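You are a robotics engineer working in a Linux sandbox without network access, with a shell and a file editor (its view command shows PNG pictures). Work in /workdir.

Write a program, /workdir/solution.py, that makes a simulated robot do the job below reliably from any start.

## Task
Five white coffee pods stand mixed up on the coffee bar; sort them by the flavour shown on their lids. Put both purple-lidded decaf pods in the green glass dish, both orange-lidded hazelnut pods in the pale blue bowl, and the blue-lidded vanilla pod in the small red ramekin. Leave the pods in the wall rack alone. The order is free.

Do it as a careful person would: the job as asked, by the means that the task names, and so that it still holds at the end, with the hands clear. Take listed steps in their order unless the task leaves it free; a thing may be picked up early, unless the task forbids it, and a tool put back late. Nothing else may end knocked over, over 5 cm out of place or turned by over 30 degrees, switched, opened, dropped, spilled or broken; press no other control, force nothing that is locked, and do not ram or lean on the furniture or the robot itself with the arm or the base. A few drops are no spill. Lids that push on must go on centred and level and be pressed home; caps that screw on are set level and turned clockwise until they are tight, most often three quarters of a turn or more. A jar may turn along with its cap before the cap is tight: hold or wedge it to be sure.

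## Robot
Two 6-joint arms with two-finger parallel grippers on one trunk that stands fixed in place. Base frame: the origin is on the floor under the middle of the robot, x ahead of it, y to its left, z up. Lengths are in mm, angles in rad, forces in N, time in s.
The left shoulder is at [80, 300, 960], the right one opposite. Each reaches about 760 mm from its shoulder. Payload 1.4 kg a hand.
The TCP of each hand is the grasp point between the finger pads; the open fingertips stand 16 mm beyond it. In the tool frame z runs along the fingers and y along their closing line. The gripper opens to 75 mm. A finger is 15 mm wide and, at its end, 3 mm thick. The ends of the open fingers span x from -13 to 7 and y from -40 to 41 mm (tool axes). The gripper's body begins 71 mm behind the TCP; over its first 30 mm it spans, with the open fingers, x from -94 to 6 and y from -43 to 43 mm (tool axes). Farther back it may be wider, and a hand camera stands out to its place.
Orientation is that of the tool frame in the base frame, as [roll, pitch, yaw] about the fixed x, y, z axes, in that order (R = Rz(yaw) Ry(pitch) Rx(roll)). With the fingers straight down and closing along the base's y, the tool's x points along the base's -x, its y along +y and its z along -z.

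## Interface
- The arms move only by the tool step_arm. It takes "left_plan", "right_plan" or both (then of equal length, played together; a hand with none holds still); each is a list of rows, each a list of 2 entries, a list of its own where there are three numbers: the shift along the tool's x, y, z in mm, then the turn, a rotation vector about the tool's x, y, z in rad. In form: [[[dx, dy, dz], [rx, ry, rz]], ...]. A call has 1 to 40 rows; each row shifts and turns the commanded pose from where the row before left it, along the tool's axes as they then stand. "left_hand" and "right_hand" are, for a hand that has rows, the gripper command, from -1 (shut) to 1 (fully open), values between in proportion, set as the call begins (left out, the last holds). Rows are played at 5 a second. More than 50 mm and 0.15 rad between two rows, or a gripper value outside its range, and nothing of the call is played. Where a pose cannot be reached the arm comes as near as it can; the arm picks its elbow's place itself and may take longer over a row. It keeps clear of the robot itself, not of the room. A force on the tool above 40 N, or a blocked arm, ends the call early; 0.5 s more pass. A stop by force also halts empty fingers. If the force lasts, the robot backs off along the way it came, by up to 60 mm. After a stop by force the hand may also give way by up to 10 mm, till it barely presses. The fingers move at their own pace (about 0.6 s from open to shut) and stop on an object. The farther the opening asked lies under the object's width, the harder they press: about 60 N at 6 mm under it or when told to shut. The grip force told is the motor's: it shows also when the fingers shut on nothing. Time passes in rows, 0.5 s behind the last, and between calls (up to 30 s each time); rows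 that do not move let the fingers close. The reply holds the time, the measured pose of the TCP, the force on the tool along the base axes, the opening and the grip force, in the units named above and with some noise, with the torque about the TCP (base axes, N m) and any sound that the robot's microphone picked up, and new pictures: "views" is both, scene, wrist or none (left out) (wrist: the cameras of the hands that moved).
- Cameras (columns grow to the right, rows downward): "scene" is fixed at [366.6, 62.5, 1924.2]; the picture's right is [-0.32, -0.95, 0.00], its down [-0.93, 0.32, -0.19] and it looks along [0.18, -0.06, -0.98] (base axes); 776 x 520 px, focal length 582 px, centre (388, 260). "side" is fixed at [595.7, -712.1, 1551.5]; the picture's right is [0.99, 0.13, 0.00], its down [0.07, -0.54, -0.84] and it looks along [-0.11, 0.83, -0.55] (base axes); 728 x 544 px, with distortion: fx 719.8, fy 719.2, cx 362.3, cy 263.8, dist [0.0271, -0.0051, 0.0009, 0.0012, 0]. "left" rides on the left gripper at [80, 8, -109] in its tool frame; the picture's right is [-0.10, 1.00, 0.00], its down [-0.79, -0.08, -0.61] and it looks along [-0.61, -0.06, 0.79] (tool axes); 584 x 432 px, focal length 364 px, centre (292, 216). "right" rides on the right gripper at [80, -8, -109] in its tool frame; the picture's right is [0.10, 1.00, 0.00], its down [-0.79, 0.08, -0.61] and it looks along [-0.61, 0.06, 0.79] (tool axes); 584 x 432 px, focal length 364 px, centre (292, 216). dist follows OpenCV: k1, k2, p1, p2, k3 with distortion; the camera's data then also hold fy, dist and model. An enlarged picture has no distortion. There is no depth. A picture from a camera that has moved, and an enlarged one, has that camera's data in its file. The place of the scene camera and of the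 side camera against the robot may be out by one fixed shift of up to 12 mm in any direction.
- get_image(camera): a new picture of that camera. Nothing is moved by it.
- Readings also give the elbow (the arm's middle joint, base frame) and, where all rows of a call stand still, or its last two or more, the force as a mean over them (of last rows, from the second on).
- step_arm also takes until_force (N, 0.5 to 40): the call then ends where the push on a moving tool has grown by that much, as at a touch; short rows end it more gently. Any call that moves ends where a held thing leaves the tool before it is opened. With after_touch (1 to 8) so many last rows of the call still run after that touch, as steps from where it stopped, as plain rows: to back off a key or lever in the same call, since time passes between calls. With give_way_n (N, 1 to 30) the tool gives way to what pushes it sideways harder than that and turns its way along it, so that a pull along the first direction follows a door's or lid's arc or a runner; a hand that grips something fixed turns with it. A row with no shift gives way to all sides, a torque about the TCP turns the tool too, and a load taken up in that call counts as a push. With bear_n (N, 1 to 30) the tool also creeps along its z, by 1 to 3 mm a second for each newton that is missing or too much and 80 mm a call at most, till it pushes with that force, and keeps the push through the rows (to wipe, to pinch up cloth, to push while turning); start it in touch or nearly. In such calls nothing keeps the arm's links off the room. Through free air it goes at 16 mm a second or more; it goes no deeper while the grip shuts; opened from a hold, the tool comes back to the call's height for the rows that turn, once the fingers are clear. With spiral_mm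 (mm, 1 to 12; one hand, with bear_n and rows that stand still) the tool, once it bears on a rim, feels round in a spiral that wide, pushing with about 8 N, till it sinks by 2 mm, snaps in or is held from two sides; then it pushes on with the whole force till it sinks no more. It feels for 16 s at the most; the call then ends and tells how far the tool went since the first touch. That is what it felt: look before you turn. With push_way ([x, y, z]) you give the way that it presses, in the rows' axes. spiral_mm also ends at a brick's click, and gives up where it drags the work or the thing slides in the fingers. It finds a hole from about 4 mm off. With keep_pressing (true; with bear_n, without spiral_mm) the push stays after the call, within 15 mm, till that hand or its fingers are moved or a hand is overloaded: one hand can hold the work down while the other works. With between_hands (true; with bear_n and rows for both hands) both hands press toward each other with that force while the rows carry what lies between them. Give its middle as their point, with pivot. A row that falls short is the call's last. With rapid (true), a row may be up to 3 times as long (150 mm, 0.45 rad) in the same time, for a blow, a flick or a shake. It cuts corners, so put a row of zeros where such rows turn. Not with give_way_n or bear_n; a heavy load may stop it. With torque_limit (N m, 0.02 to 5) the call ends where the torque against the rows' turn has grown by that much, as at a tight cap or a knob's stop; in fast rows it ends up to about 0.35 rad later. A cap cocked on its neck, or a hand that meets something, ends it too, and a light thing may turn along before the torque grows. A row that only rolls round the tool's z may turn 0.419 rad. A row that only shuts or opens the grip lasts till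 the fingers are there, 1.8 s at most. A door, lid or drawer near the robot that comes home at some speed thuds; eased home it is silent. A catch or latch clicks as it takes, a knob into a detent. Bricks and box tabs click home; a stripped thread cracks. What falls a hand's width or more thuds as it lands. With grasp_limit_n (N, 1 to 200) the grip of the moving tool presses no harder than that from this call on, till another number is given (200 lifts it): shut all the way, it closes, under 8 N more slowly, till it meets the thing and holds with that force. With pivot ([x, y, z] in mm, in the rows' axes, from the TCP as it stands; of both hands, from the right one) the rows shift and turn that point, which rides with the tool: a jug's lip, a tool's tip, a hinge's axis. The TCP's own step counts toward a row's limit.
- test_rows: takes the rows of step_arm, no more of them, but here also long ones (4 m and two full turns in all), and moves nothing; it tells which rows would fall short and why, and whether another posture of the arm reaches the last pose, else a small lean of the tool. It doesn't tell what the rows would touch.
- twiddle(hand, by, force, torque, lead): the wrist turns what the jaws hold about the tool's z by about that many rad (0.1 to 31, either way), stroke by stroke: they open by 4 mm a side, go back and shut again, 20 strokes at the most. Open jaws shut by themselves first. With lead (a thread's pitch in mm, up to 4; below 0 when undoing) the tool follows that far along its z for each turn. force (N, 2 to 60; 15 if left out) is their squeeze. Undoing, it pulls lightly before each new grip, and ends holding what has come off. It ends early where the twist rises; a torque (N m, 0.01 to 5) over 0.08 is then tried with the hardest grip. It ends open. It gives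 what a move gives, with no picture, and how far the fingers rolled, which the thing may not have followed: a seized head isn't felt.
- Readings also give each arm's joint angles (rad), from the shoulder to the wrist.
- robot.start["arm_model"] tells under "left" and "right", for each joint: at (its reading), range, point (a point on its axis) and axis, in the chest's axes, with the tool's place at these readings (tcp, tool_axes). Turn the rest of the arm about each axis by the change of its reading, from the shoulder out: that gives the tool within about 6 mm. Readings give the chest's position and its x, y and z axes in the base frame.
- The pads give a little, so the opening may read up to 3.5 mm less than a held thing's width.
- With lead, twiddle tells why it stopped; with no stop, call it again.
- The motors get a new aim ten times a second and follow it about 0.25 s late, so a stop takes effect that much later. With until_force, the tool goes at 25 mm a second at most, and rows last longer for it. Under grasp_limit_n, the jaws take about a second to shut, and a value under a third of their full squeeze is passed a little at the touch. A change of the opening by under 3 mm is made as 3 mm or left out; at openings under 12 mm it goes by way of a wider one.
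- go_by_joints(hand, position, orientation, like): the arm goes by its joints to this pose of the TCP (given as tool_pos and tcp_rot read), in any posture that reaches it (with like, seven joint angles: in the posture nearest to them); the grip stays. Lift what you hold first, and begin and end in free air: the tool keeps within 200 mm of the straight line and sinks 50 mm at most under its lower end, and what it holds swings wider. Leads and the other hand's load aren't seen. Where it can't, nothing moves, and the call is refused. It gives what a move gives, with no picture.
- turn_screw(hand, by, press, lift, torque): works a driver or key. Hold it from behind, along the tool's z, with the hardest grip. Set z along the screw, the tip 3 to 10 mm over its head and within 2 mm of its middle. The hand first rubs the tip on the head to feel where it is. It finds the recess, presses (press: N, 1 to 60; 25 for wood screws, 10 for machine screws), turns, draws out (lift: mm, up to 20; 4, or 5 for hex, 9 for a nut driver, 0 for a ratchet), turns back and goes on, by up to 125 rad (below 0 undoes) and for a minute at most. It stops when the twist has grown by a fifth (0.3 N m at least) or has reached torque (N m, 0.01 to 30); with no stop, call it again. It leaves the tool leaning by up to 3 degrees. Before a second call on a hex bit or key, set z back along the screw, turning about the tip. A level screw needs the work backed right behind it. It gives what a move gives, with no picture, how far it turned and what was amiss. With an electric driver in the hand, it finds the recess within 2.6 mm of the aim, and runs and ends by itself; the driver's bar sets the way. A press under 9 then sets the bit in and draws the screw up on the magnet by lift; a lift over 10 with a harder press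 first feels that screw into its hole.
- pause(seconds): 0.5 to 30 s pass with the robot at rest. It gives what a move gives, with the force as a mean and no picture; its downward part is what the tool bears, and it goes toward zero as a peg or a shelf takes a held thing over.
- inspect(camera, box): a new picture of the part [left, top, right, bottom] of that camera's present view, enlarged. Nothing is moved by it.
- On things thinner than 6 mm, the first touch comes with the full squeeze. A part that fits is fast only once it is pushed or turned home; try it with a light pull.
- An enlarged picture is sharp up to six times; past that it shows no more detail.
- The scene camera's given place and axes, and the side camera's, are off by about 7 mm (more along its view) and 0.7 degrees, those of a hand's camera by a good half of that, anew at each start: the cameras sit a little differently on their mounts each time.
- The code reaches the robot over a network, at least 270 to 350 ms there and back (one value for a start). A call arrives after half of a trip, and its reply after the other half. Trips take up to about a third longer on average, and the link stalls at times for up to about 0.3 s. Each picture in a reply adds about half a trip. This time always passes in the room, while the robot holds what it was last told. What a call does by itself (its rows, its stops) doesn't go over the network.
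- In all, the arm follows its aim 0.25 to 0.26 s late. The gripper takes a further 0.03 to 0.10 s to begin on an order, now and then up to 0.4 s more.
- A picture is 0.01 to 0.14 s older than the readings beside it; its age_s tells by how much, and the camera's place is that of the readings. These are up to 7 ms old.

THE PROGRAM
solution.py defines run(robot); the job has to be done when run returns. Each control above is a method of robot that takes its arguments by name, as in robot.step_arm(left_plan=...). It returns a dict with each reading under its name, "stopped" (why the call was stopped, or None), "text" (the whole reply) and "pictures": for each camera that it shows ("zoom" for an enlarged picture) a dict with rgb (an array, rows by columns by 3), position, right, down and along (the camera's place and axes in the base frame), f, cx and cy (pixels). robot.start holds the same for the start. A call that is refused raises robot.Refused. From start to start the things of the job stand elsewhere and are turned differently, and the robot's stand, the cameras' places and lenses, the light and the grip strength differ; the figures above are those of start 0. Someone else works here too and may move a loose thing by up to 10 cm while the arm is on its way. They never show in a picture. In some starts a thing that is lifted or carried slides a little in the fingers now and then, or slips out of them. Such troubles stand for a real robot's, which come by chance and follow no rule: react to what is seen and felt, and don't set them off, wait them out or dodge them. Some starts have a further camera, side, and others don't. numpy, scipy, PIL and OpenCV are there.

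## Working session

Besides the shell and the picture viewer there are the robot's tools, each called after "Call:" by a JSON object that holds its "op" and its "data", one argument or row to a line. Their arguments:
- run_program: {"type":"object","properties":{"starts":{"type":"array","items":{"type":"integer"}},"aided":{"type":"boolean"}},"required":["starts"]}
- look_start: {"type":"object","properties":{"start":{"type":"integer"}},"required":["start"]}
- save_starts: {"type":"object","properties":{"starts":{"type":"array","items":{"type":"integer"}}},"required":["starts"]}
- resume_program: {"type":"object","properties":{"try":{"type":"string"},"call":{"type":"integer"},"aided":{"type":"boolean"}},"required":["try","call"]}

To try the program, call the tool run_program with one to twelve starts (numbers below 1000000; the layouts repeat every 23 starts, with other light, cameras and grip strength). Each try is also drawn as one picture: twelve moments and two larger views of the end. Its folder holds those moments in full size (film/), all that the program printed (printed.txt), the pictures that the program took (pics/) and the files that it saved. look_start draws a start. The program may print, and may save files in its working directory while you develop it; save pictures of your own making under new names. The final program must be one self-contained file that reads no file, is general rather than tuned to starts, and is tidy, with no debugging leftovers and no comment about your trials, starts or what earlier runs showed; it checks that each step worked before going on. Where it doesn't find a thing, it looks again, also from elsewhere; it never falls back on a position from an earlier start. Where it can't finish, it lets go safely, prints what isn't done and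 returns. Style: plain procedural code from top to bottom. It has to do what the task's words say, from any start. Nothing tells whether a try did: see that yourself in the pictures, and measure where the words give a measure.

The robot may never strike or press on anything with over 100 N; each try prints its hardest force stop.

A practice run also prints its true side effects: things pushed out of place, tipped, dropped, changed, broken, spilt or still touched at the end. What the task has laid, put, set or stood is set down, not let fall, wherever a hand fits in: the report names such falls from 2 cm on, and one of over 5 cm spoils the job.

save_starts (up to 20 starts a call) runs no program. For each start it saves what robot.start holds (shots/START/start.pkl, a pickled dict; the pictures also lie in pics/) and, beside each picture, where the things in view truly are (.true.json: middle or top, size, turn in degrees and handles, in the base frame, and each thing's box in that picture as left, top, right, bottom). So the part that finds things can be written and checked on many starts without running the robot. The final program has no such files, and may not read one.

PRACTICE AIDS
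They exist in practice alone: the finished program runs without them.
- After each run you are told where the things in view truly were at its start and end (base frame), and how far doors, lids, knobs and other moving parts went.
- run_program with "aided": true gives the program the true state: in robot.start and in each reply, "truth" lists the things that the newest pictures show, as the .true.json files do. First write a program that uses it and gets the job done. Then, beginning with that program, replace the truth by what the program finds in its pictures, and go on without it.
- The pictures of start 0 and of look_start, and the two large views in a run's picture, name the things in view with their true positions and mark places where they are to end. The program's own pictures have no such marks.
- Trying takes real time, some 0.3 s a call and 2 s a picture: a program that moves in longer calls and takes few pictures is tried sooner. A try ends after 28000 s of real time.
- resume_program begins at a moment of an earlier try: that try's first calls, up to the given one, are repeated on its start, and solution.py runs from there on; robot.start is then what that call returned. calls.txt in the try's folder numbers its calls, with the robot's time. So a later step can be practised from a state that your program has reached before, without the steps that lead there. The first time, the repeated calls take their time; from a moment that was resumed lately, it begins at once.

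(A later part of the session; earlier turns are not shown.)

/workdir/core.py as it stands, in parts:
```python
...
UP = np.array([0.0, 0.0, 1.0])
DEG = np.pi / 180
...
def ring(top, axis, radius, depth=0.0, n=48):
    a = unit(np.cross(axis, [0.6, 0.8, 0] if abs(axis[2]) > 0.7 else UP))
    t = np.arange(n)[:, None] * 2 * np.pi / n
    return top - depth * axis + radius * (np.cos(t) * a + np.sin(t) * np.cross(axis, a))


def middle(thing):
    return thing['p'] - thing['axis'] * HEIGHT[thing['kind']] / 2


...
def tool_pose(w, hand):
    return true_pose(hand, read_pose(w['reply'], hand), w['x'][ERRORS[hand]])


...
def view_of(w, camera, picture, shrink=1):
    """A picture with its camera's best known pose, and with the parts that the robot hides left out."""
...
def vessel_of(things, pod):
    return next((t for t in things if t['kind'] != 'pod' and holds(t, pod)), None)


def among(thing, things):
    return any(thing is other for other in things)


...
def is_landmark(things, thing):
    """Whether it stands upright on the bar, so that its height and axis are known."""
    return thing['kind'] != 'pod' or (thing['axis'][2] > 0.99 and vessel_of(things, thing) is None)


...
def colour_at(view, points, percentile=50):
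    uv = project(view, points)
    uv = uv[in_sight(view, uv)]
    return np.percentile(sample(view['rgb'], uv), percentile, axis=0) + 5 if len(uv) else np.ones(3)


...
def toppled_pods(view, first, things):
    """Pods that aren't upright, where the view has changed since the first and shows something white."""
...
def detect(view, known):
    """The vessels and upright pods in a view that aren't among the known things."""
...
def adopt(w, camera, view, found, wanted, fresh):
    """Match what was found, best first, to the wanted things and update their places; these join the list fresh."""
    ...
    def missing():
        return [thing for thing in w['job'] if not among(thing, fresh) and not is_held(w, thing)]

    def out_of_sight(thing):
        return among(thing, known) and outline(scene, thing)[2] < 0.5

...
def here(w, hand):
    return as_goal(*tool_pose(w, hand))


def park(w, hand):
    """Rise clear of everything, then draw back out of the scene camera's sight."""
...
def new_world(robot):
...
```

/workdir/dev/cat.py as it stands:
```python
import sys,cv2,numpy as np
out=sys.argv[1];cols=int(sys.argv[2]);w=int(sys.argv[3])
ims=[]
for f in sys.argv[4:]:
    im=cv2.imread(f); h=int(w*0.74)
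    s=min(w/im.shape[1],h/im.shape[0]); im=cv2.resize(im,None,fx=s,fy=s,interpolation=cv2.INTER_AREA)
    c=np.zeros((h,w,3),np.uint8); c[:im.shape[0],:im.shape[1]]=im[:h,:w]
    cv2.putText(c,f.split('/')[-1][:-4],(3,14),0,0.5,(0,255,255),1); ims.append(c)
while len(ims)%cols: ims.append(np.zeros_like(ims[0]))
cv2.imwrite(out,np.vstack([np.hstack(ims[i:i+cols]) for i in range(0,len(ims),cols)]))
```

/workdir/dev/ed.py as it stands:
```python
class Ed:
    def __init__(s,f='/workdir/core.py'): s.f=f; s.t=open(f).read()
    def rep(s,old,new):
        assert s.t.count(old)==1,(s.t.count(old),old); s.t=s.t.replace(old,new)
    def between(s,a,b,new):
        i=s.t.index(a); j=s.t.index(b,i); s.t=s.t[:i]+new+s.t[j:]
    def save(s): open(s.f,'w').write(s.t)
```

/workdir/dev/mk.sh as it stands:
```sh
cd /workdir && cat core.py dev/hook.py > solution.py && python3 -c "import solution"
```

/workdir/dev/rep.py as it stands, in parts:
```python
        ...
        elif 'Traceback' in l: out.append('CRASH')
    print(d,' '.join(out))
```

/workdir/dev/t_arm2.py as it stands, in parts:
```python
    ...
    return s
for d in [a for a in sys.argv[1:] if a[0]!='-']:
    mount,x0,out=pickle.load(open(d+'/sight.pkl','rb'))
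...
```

```bash
cd /workdir && python3 dev/rep.py runs/012_start* | cut -c1-200; grep -h "^DROP" runs/012_start17/log.txt | tr '\n' ';'; echo; grep -h "   axis" runs/012_start*/log.txt; cd runs/012_start17; ls d*survey.jpg | tr '\n' ' '
```

```text
runs/012_start16 ob ob 
   r purp4(10 42) c0.6/g1 place!#22 purp4@82 
   l oran5(-18 54) c0.8/g1 place!#37 oran5@83 purp4@82 
   l oran6(1 54) c0.8/g1 place!#53 oran5@83 oran6@83 purp4@82 
   r purp3(61 36) c0.6/g1 place!#68 oran5@83 purp4@82 oran6@83 purp3@82 
   r blue7(37 48) c5.6/g5 place!#83 oran5@83 purp4@82 oran6@84 purp3@82 blue7@84 
   l oran6(-10 48) c1.4/g1 rel tilt 56.4 lag 5.8 oran5@83 purp4@82 oran6@77 purp3@82 blue7@84 
   l oran5(-26 42) c3.9/g1 rel tilt 45.2 lag 7.8 purp4@82 oran6@78 oran5@77 purp3@82 blue7@84 
   r purp4(10 36) c7.3/g1 rel tilt 40.2 lag 4.2 oran6@78 oran5@77 purp4@82 purp3@83 blue7@84 
   r blue7(3 48) c12.1/g5 rel tilt 54.5 lag 7.1 oran6@78 oran5@77 purp4@82 purp3@83 blue7@82 
   end oran6@78 oran5@77 purp4@82 purp3@83 blue7@81 
   end
runs/012_start17 ob ob 
   r purp4(4 42) c0.6/g1 place!#22 ob ob ob ob S7#33 
   r purp3(21 42) c0.6/g1 place!#45 ob ob ob ob S7#56 
   l oran5(-32 54) c0.6/g1 place!#68 ob ob ob ob S7#79 oran5@79 
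   l oran6(-17 54) c0.6/g1 place!#92 ob ob ob ob S7#103 oran5@80 oran6@81 
   r blue7(25 42) c5.1/g1 place!#115 ob ob ob ob S7#126 oran5@80 oran6@80 
   l oran6(-20 48) c1.1/g1 rel tilt 55.2 lag 3.6 ob ob ob ob S7#150 oran5@80 oran6@82 
   r purp3(-32 42) c0.6/g1 rel tilt 42.4 lag -0.1 ob ob ob ob S7#174 oran5@80 oran6@82 
   r oran5(18 48) c10.5/g1 rel tilt 59.1 lag 6. oran6@81 oran5@104 
   l purp4(29 66) pick!#200 oran6@82 oran5@104 
   l purp4(30 66) pick!#209 purp4@82 oran6@82 oran5@104 
   l purp4(28 60) c72.3/g20 rel tilt 87.6 lag 4.8 oran6@82 purp4@38 oran5@104 
   end ob oran6@82 
   l oran5(-16 42) LOOK#237 pick!#237 oran6@82 purp4@177 
   l oran5(-16 42) LOOK#242 pick!#242 oran6@82 purp4@175 
   l oran5(-16 42) LOOK#247 pick!#247 oran6@82 purp4@175 
   l oran5(-16 42) LOOK#252 pick!#252 oran6@82 purp4@175 
   l oran5(-16 42) LOOK#257 pick!#257 oran6@82 purp4@174 
   end ob ob MISFIT#265 oran6@82 purp4@174 
   end
runs/012_start18 ob ob 
   r purp4(15 42) c0.6/g1 place!#22 purp4@81 
   l oran5(0 48) c1.0/g1 place!#37 purp4@81 
   l oran6(-23 48) c1.0/g1 place!#52 purp4@81 
   r purp3(28 42) c0.6/g1 place!#67 purp3@83 purp4@81 
   r blue7(33 48) c4.5/g1 place!#83 purp3@84 purp4@81 blue7@83 
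   r purp4(19 30) c1.5/g1 rel tilt 32.7 lag 2.5 purp3@83 blue7@83 purp4@83 
   l oran6(-13 48) c1.1/g1 rel tilt 54.6 lag 1.2 purp3@83 blue7@83 purp4@83 
   l oran5(-2 42) c4.0/g1 rel tilt 42.6 lag 3.1 purp3@83 blue7@83 purp4@83 
   r purp3(1 48) c35.3/g5 rel tilt 48.2 lag 4.2 blue7@83 purp4@84 purp3@78 
   l blue7(-33 54) c21.4/g10 rel tilt 67.7 lag -3.2 purp4@84 blue7@83 purp3@78 
   end purp4@84 blue7@83 purp3@78 
   end
DROP 0.35 0.0;DROP 0.35 1.1;DROP 0.35 -0.6;DROP 0.35 0.6;DROP 0.95 -1.1;
   axis [13.7 98.5 10.5] -> [15.1 97.9 14. ] err[ 0.1 -0.2  0.7]
   axis [43.5 89.2 12.4] -> [43.1 89.1 14.4] err[-1.2 -2.4 -0.5]
   axis [-26.4  95.4  14.4] -> [-25.5  95.6  14.2] err[ 0.  -1.3 -0.2]
   axis [-99.3   5.3  10.2] -> [-99.6   6.5   6.2] err[-0.6 -0.8  0.8]
   axis [-89.1  42.2  16.6] -> [-85.6  50.6  11. ] err[ 5.6 -1.6  0.8]
   axis [-94.7 -26.4  18.1] -> [-96.1 -24.3  13.4] err[ 3.7 -0.2  1. ]
   axis [-18.5  15.3  97.1] -> [-18.5  15.3  97.1] err?
   axis [-18.5  15.3  97.1] -> [-18.5  15.3  97.1] err?
   axis [-18.5  15.3  97.1] -> [-18.5  15.3  97.1] err?
   axis [-18.5  15.3  97.1] -> [-18.5  15.3  97.1] err?
   axis [-18.5  15.3  97.1] -> [-18.5  15.3  97.1] err?
   axis [-92.5 -35.   15. ] -> [-91.9 -35.9  16.4] err[-1.4  1.1  0.5]
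   axis [99.1 -7.5 11.4] -> [98.7 -7.9 13.8] err[-0.6  2.7 -0. ]
   axis [77.1 62.5 12.3] -> [77.6 61.5 13.7] err[-1.2 -1.2  0.7]
d005_survey.jpg d010_survey.jpg d033_survey.jpg d056_survey.jpg d079_survey.jpg d103_survey.jpg d126_survey.jpg d150_survey.jpg d174_survey.jpg d194_survey.jpg d203_survey.jpg d212_survey.jpg d231_survey.jpg d235_survey.jpg d240_survey.jpg d245_survey.jpg d250_survey.jpg d255_survey.jpg d260_survey.jpg d266_survey.jpg 
```

```bash
cd /workdir && python3 dev/cat.py dev/out.png 3 560 $(ls runs/012_start17/d*survey.jpg | sed -n '3,11p')
```

```text
(no output)
```

View /workdir/dev/out.png

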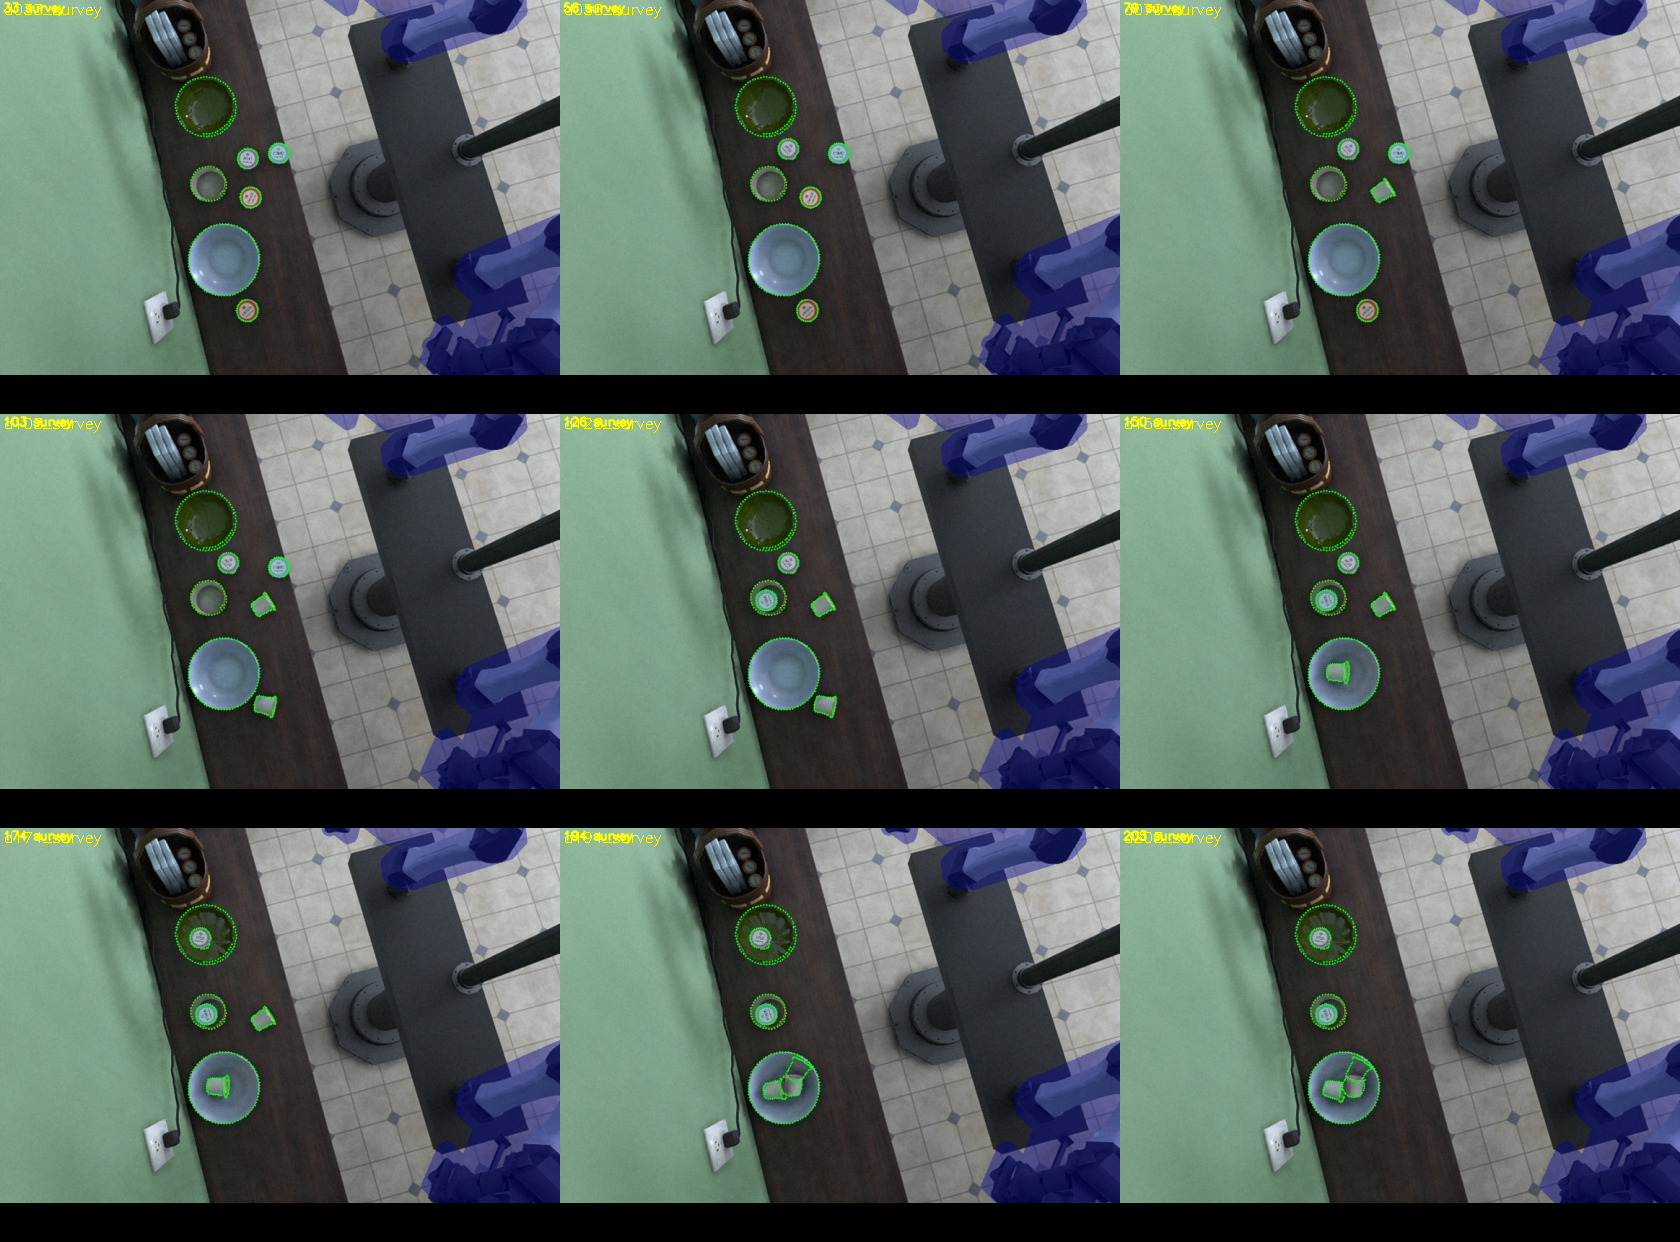

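```bash
cd /workdir && cat > dev/t_top.py <<'EOF'
"""Scores of toppled candidates against the truth."""
import sys,pickle,time; sys.path.insert(0,'/workdir')
import core as C, numpy as np, cv2
from core import *
class Rb: pass
for d in sys.argv[1:]:
    L=pickle.load(open(d+'/log.pkl','rb')); rb=Rb(); rb.start=L[0][2]; w=new_world(rb)
    idx=[i for i,(n,k,r) in enumerate(L) if n=='get_image' and L[i-1][0]!='get_image']; first=None; last=None
    for i in idx:
        w['reply']=[r for n,k,r in L[:i] if 'left_tool_pos' in r][-1]
        T=L[i][2]['truth']; T=T if isinstance(T,list) else T['things']; T=[t for t in T if t['name']=='coffee pod']
        key=str([t['centre'] for t in T])
        if key==last: continue
        last=key
        v=view_of(w,'scene',L[i][2]['pictures']['scene']); first=first or v
        found=detect(v,[]); out=[]
        off=np.median([min((middle(f)-np.array(t['centre']) for t in T),key=np.linalg.norm) for f in found if f['kind']=='pod'],0) if first is v else off
        def tag(f):
            t=min(T,key=lambda t:np.linalg.norm((middle(f)-off-t['centre'])[:2])); e=np.linalg.norm((middle(f)-off-t['centre'])[:2])
            lean=np.arccos(np.clip(f['axis'][2],-1,1))/DEG
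            return 'ok' if e<10 and abs(lean-t['tilt'])<25 else 'POSE(%d,%d)'%(lean,t['tilt']) if e<16 else 'FALSE'
        out+=['up:%s %.2f %s'%(tag(f),f['match'],f['flavour']) for f in found if f['kind']=='pod' and tag(f)!='ok']
        tp=toppled_pods(v,first,found)
        for f in tp:
            body=np.vstack([middle(f)+ring(np.zeros(3),UP,r,n=12) for r in (4,9,14)]); c=colour_at(v,body)
            out.append('%s %.2f %s %s'%(tag(f),f['match'],c.astype(int),(vessel_of(found,f) or {'kind':''})['kind']))
        miss=[(t['centre'],t['tilt']) for t in T if t['centre'][2]>900 and not any(np.linalg.norm((middle(f)-off-t['centre'])[:2])<16 for f in found+tp if f['kind']=='pod')]
        print(d[5:],i,' | '.join(out),'MISSED %s'%miss if miss else '',flush=True)
EOF
(python3 dev/t_top.py runs/012_start16 runs/012_start18 > /tmp/a.txt & python3 dev/t_top.py runs/012_start17 runs/011_start14 runs/011_start10 > /tmp/b.txt; wait); cat /tmp/a.txt /tmp/b.txt
```

```text
012_start16 5  
012_start16 24 ok 1.75 [215 217 206]  | FALSE 1.15 [150 165 173]  | FALSE 1.06 [104  90  77]  
012_start16 39 ok 1.75 [256 254 253]  | ok 1.75 [215 217 206]  | FALSE 1.13 [149 165 172]  | FALSE 1.13 [118  86  71]  
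012_start16 55 ok 1.85 [257 256 255]  | ok 1.82 [224 225 217]  | ok 1.75 [216 218 207]  | FALSE 1.21 [151 169 173]  | FALSE 1.13 [118  86  72]  
012_start16 70 ok 1.85 [258 257 256]  | ok 1.82 [219 222 211]  | ok 1.82 [223 223 216]  | ok 1.65 [164 172 154] dish | FALSE 1.15 [150 165 173]  | FALSE 1.06 [130  93  75]  
012_start16 85 ok 1.85 [258 257 256]  | ok 1.82 [219 221 211]  | ok 1.79 [259 259 258]  | ok 1.70 [172 185 162]  | ok 1.66 [165 172 154] dish | FALSE 1.16 [151 166 173]  
012_start16 103 ok 1.85 [258 257 256]  | ok 1.82 [219 222 211]  | ok 1.75 [259 259 259] bowl | ok 1.66 [165 173 155] dish | ok 1.62 [172 184 161]  | FALSE 1.16 [151 167 174]  
012_start16 120 ok 1.82 [219 222 210]  | ok 1.82 [259 259 259] bowl | ok 1.75 [254 253 249] bowl | ok 1.66 [165 173 154] dish | ok 1.60 [172 184 162]  | FALSE 1.15 [152 167 174]  
012_start16 139 ok 1.82 [259 259 259] bowl | ok 1.76 [253 253 248] bowl | ok 1.70 [173 184 161]  | ok 1.69 [166 174 158] dish | ok 1.69 [175 178 167] dish 
012_start16 156 ok 1.82 [259 259 258] bowl | ok 1.78 [255 253 250] bowl | ok 1.69 [175 179 168] dish | ok 1.69 [166 172 158] dish | ok 1.45 [162 178 153] ramekin 
012_start18 5  
012_start18 24 ok 1.76 [138 143 114]  
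012_start18 39 ok 1.76 [139 143 115]  
012_start18 54 ok 1.76 [139 143 114]  
012_start18 69 ok 1.84 [257 249 236]  | ok 1.75 [138 143 115]  
012_start18 85 ok 1.84 [258 250 237]  | ok 1.78 [258 254 242]  | ok 1.75 [138 143 115]  
012_start18 102 ok 1.84 [258 251 237]  | ok 1.78 [259 254 241]  | ok 1.70 [143 150 117] dish 
012_start18 118 ok 1.84 [258 250 236]  | ok 1.78 [258 254 241]  | ok 1.70 [141 149 116] dish 
012_start18 134 ok 1.84 [258 250 237]  | ok 1.78 [259 255 241]  | ok 1.68 [142 149 116] dish 
012_start18 151 ok 1.78 [259 254 240]  | ok 1.65 [136 144 112] dish | ok 1.63 [154 150 131] dish 
012_start18 168 ok 1.67 [135 143 112] dish | ok 1.64 [240 229 212] ramekin | ok 1.62 [153 151 132] dish 
012_start17 5  
012_start17 24  
012_start17 47  
012_start17 70 ok 1.79 [124 143 133]  
012_start17 94 ok 1.79 [125 144 134]  | ok 1.72 [128 143 139]  
012_start17 117 ok 1.79 [125 145 135]  | ok 1.73 [126 142 139]  
012_start17 141 ok 1.79 [126 145 135]  | ok 1.65 [132 150 141] bowl 
012_start17 165 ok 1.79 [125 144 134]  | ok 1.64 [131 149 140] bowl 
012_start17 193 up:POSE(2,82) 0.69 purple | ok 1.52 [123 142 133] bowl 
012_start17 202 up:POSE(2,82) 0.72 purple | ok 1.63 [139 156 150] bowl 
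012_start17 211 ok 1.58 [122 137 131] bowl | ok 1.57 [139 156 150] bowl 
012_start17 230 ok 1.64 [126 143 136] bowl | ok 1.36 [145 159 154] dish 
011_start14 5  
011_start14 25  
011_start14 41 FALSE 1.26 [118 133 153]  
011_start14 60 FALSE 1.41 [114 129 150]  
011_start14 75 FALSE 1.41 [115 129 150]  
011_start14 91 FALSE 1.41 [115 129 150]  
011_start10 5  
011_start10 25  
011_start10 44  
011_start10 62  
011_start10 80  
011_start10 95  
```

```bash
cd /workdir && sed -n '/#232 /,/#238 /p' runs/012_start17/log.txt | cut -c1-200; cd runs/012_start17; python3 ../../dev/cat.py ../../dev/out.png 3 580 $(ls d23[34]_left.jpg d237_left.jpg d235_survey.jpg d02[5-9]_*t.jpg d03[0-3]_*t.jpg 2>/dev/null | head -9)
```

```text
  #232 get_image
  #233 get_image
  #234 t649 l n14 [ 437.   158.7 1076.8] [-19.8  27.7] lag [ 2.1 -2.9 -3.1] w 69.9 gf 0.1 F [2.8, -2.5, 1.5]   
over_bar None tool moved [-150.5  383.9   44.4] | rame0 m0.98 s0.43 d2, bowl1 m0.93 s0.85 d3, dish2 m0.83 s0.71 d3
   cal {'left': True, 'right': True} [-0.3  0.7  0.1 -3.2 -1.4  1.1] [-11.4  -1.3   7.4]
  #235 t653 l n14 [ 252.7  417.6 1088.4] [30.4 35.5] lag [ 2.5 -2.1  3.2] w 69.9 gf 0.0 F [1.2, -1.3, 1.3]   
SURVEY 8
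      rame0 [656.3 -78.8 969.1] lean 0  err[ 3.3  1.2 -0.9]
      bowl1 [662.9 110.6 975.1] lean 0  err[2.9 0.6 0.1]
      dish2 [ 612.8 -264.1  991.2] lean 0  err[2.8 0.9 0.2]
      blue7 [661.6 -72.2 970.9] lean 3 ramekin err[ 4.5 -0.2 -3.1]
      purp4 [ 599.2 -244.3  977. ] lean 6 dish err[4.  7.6 1.1]
      purp3 [ 629.6 -280.   977.8] lean 3 dish err[ 4.6 -0.2  0.9]
      oran6 [667.4 121.  963.3] lean 82 bowl err[3.9 0.3 1.3]
      oran5 [ 579.   149.2 1005.9] lean 14  err?
PLAN 0.1s ('left', 'oran5', array([ 574.9,  150.3, 1006.2]), array([-16.2,  42. ]))
  #236 t657 l n14 [ 519.1  168.4 1070.9] [-15.6  42.1] lag [-1.2  2.1  1.5] w 75.0 gf 0.1 F [-5.4, 0.6, -3.6]   
study None tool moved [0. 0. 0.] | pod m0.14 s0.71 d5, pod m0.10 s0.75 d4, pod m0.23 s1.00 d3, pod m0.18 s0.96 d8, pod m0.22 s0.88 d10, pod m0.15 s0.74 d1, pod m0.12 s0.75 d2, pod m0.18 s0.91 d8, pod 
   axis [-18.5  15.3  97.1] -> [-18.5  15.3  97.1] err?
  #237 t659 l n2 [ 519.2  168.3 1071. ] [-15.6  42.1] lag [-1.1  2.   1.6] w 75.0 gf 0.0 F [-5.1, 1.6, -4.1]   
look False tool moved [-0.9  0.6  0.2] | S:rame0 m0.97 s1.00 d2, S:bowl1 m1.00 s0.88 d3, S:dish2 m0.80 s1.00 d3, rame0 m0.89 s0.81 d1, bowl1 m0.80 s0.82 d3, oran5 m0.39 s1.00 d9
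   target oran5 [ 579.   149.2 1006. ] err?
== pick False
  #238 t664 l n14 [ 251.9  420.8 1087.3] [30.4 35.7] lag [1.8 0.9 2.1] w 75.0 gf 0.0 F [2.2, 0.8, 0.2]   
```

View /workdir/dev/out.png

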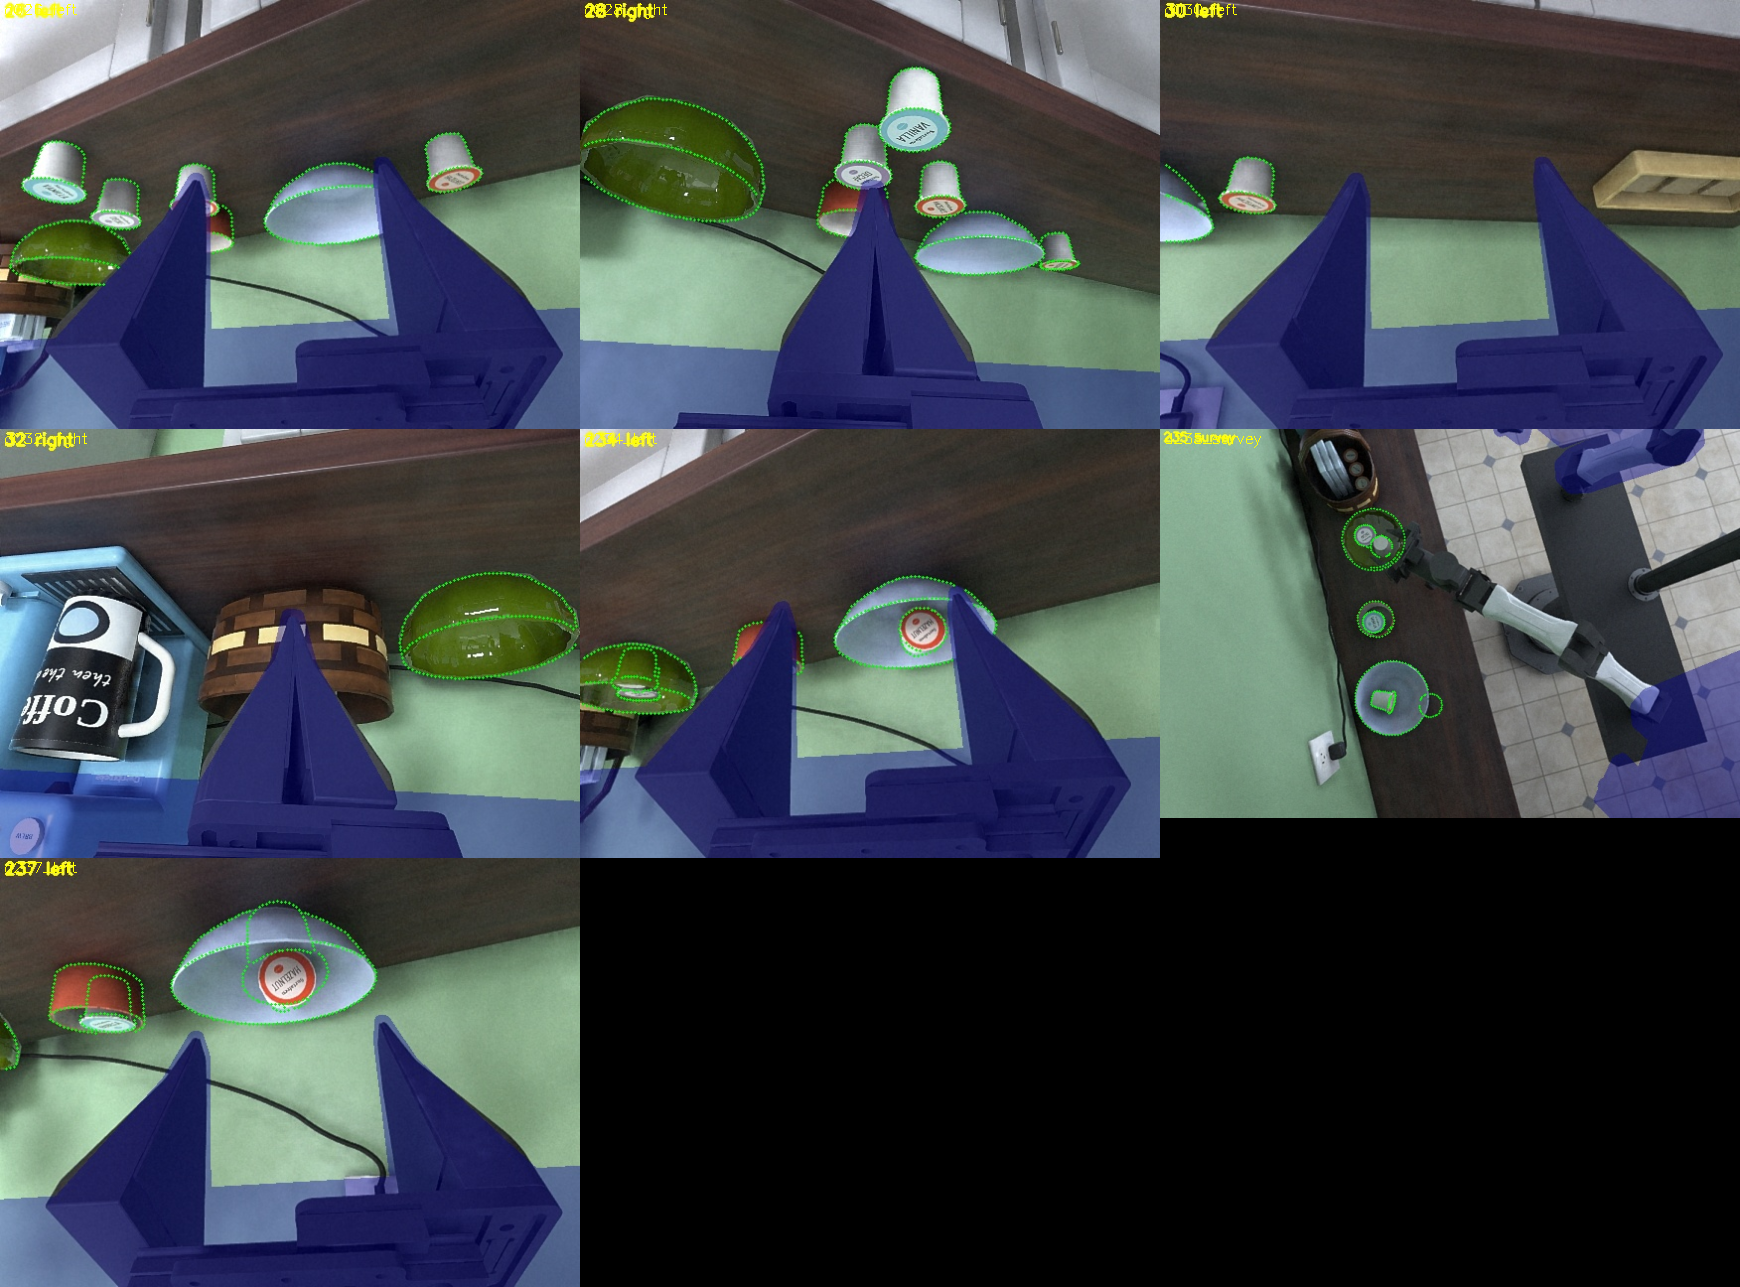

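```bash
cd /workdir && python3 - <<'EOF'
import sys; sys.path.insert(0,'dev')
from ed import Ed
e=Ed()
e.rep('''        if pod['match'] > 0.65 and pod['share'] > 0.5:
            found.append(dict(pod, flavour=None, match=pod['match'] + scores[i].max()))
''','''        match = (pod['match'] + scores[i].max()) / 2
        if match > 0.65 and pod['share'] > 0.5:
            found.append(dict(pod, flavour=None, match=match))
''')
e.rep('''    def unlikeliness(thing):
        strayed''','''    def may_be(thing):
        if thing['kind'] != 'pod' or sighting['kind'] != 'pod':
            return thing['kind'] == sighting['kind']
        near = not thing['p'].any() or np.linalg.norm((thing['p'] - sighting['p'])[:2]) < 130
        return sighting['flavour'] in (None, thing['flavour']) and (near or sighting['match'] > 0.78)

    def unlikeliness(thing):
        strayed''')
e.rep('''        alike = [thing for thing in wanted if thing['kind'] == sighting['kind'] and not among(thing, fresh)
                 and sighting.get('flavour') in (None, thing.get('flavour'))]
''','''        alike = [thing for thing in wanted if may_be(thing) and not among(thing, fresh)]
''')
e.rep('''            adopt(w, hand, view, detect(view, fresh), missing(), fresh)
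''','''            found = detect(view, fresh)
            adopt(w, hand, view, [s for s in found if is_landmark(fresh + found, s)], missing(), fresh)
''')
e.rep('''    hidden = [thing for thing in missing() if thing.get('put') or out_of_sight(thing)]
    w['things'] = fresh + ([] if thorough else hidden)
''','''    w['things'] = fresh + [thing for thing in missing() if thing.get('put') or out_of_sight(thing)]
''')
e.rep('''A pod that was put home may lie there unseen: only a thorough survey goes looking for it."""''',
      '''A pod that was put home may lie there unseen: only a thorough survey looks whether it lies elsewhere."""''')
e.rep('''        w['held'] = None
        park(w, hand)
        step''','''        if w['held'] is not None:
            # It slipped out, and will be sought from here.
            pod['p'], w['held'] = tool_pose(w, hand)[0], None
        park(w, hand)
        step''')
e.rep('lid is not seen in the','lid is not in the')
e.save()
EOF
sh dev/mk.sh; python3 - <<'EOF'
import re
s=open('/workdir/dev/rep.py').read()
s=s.replace("    print(d,' '.join(out))","""    if '-s' in sys.argv: out=[o for o in out if not re.match(r'rel|c\\d\\.\\d/g[15]$|c1\\d\\.\\d/g[15]$|\\n',o)]
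    print(d,' '.join(out))""").replace("for d in sys.argv[1:]:","for d in [a for a in sys.argv[1:] if a[0]!='-']:")
open('/workdir/dev/rep.py','w').write(s)
EOF
```

```text
(no output)
```

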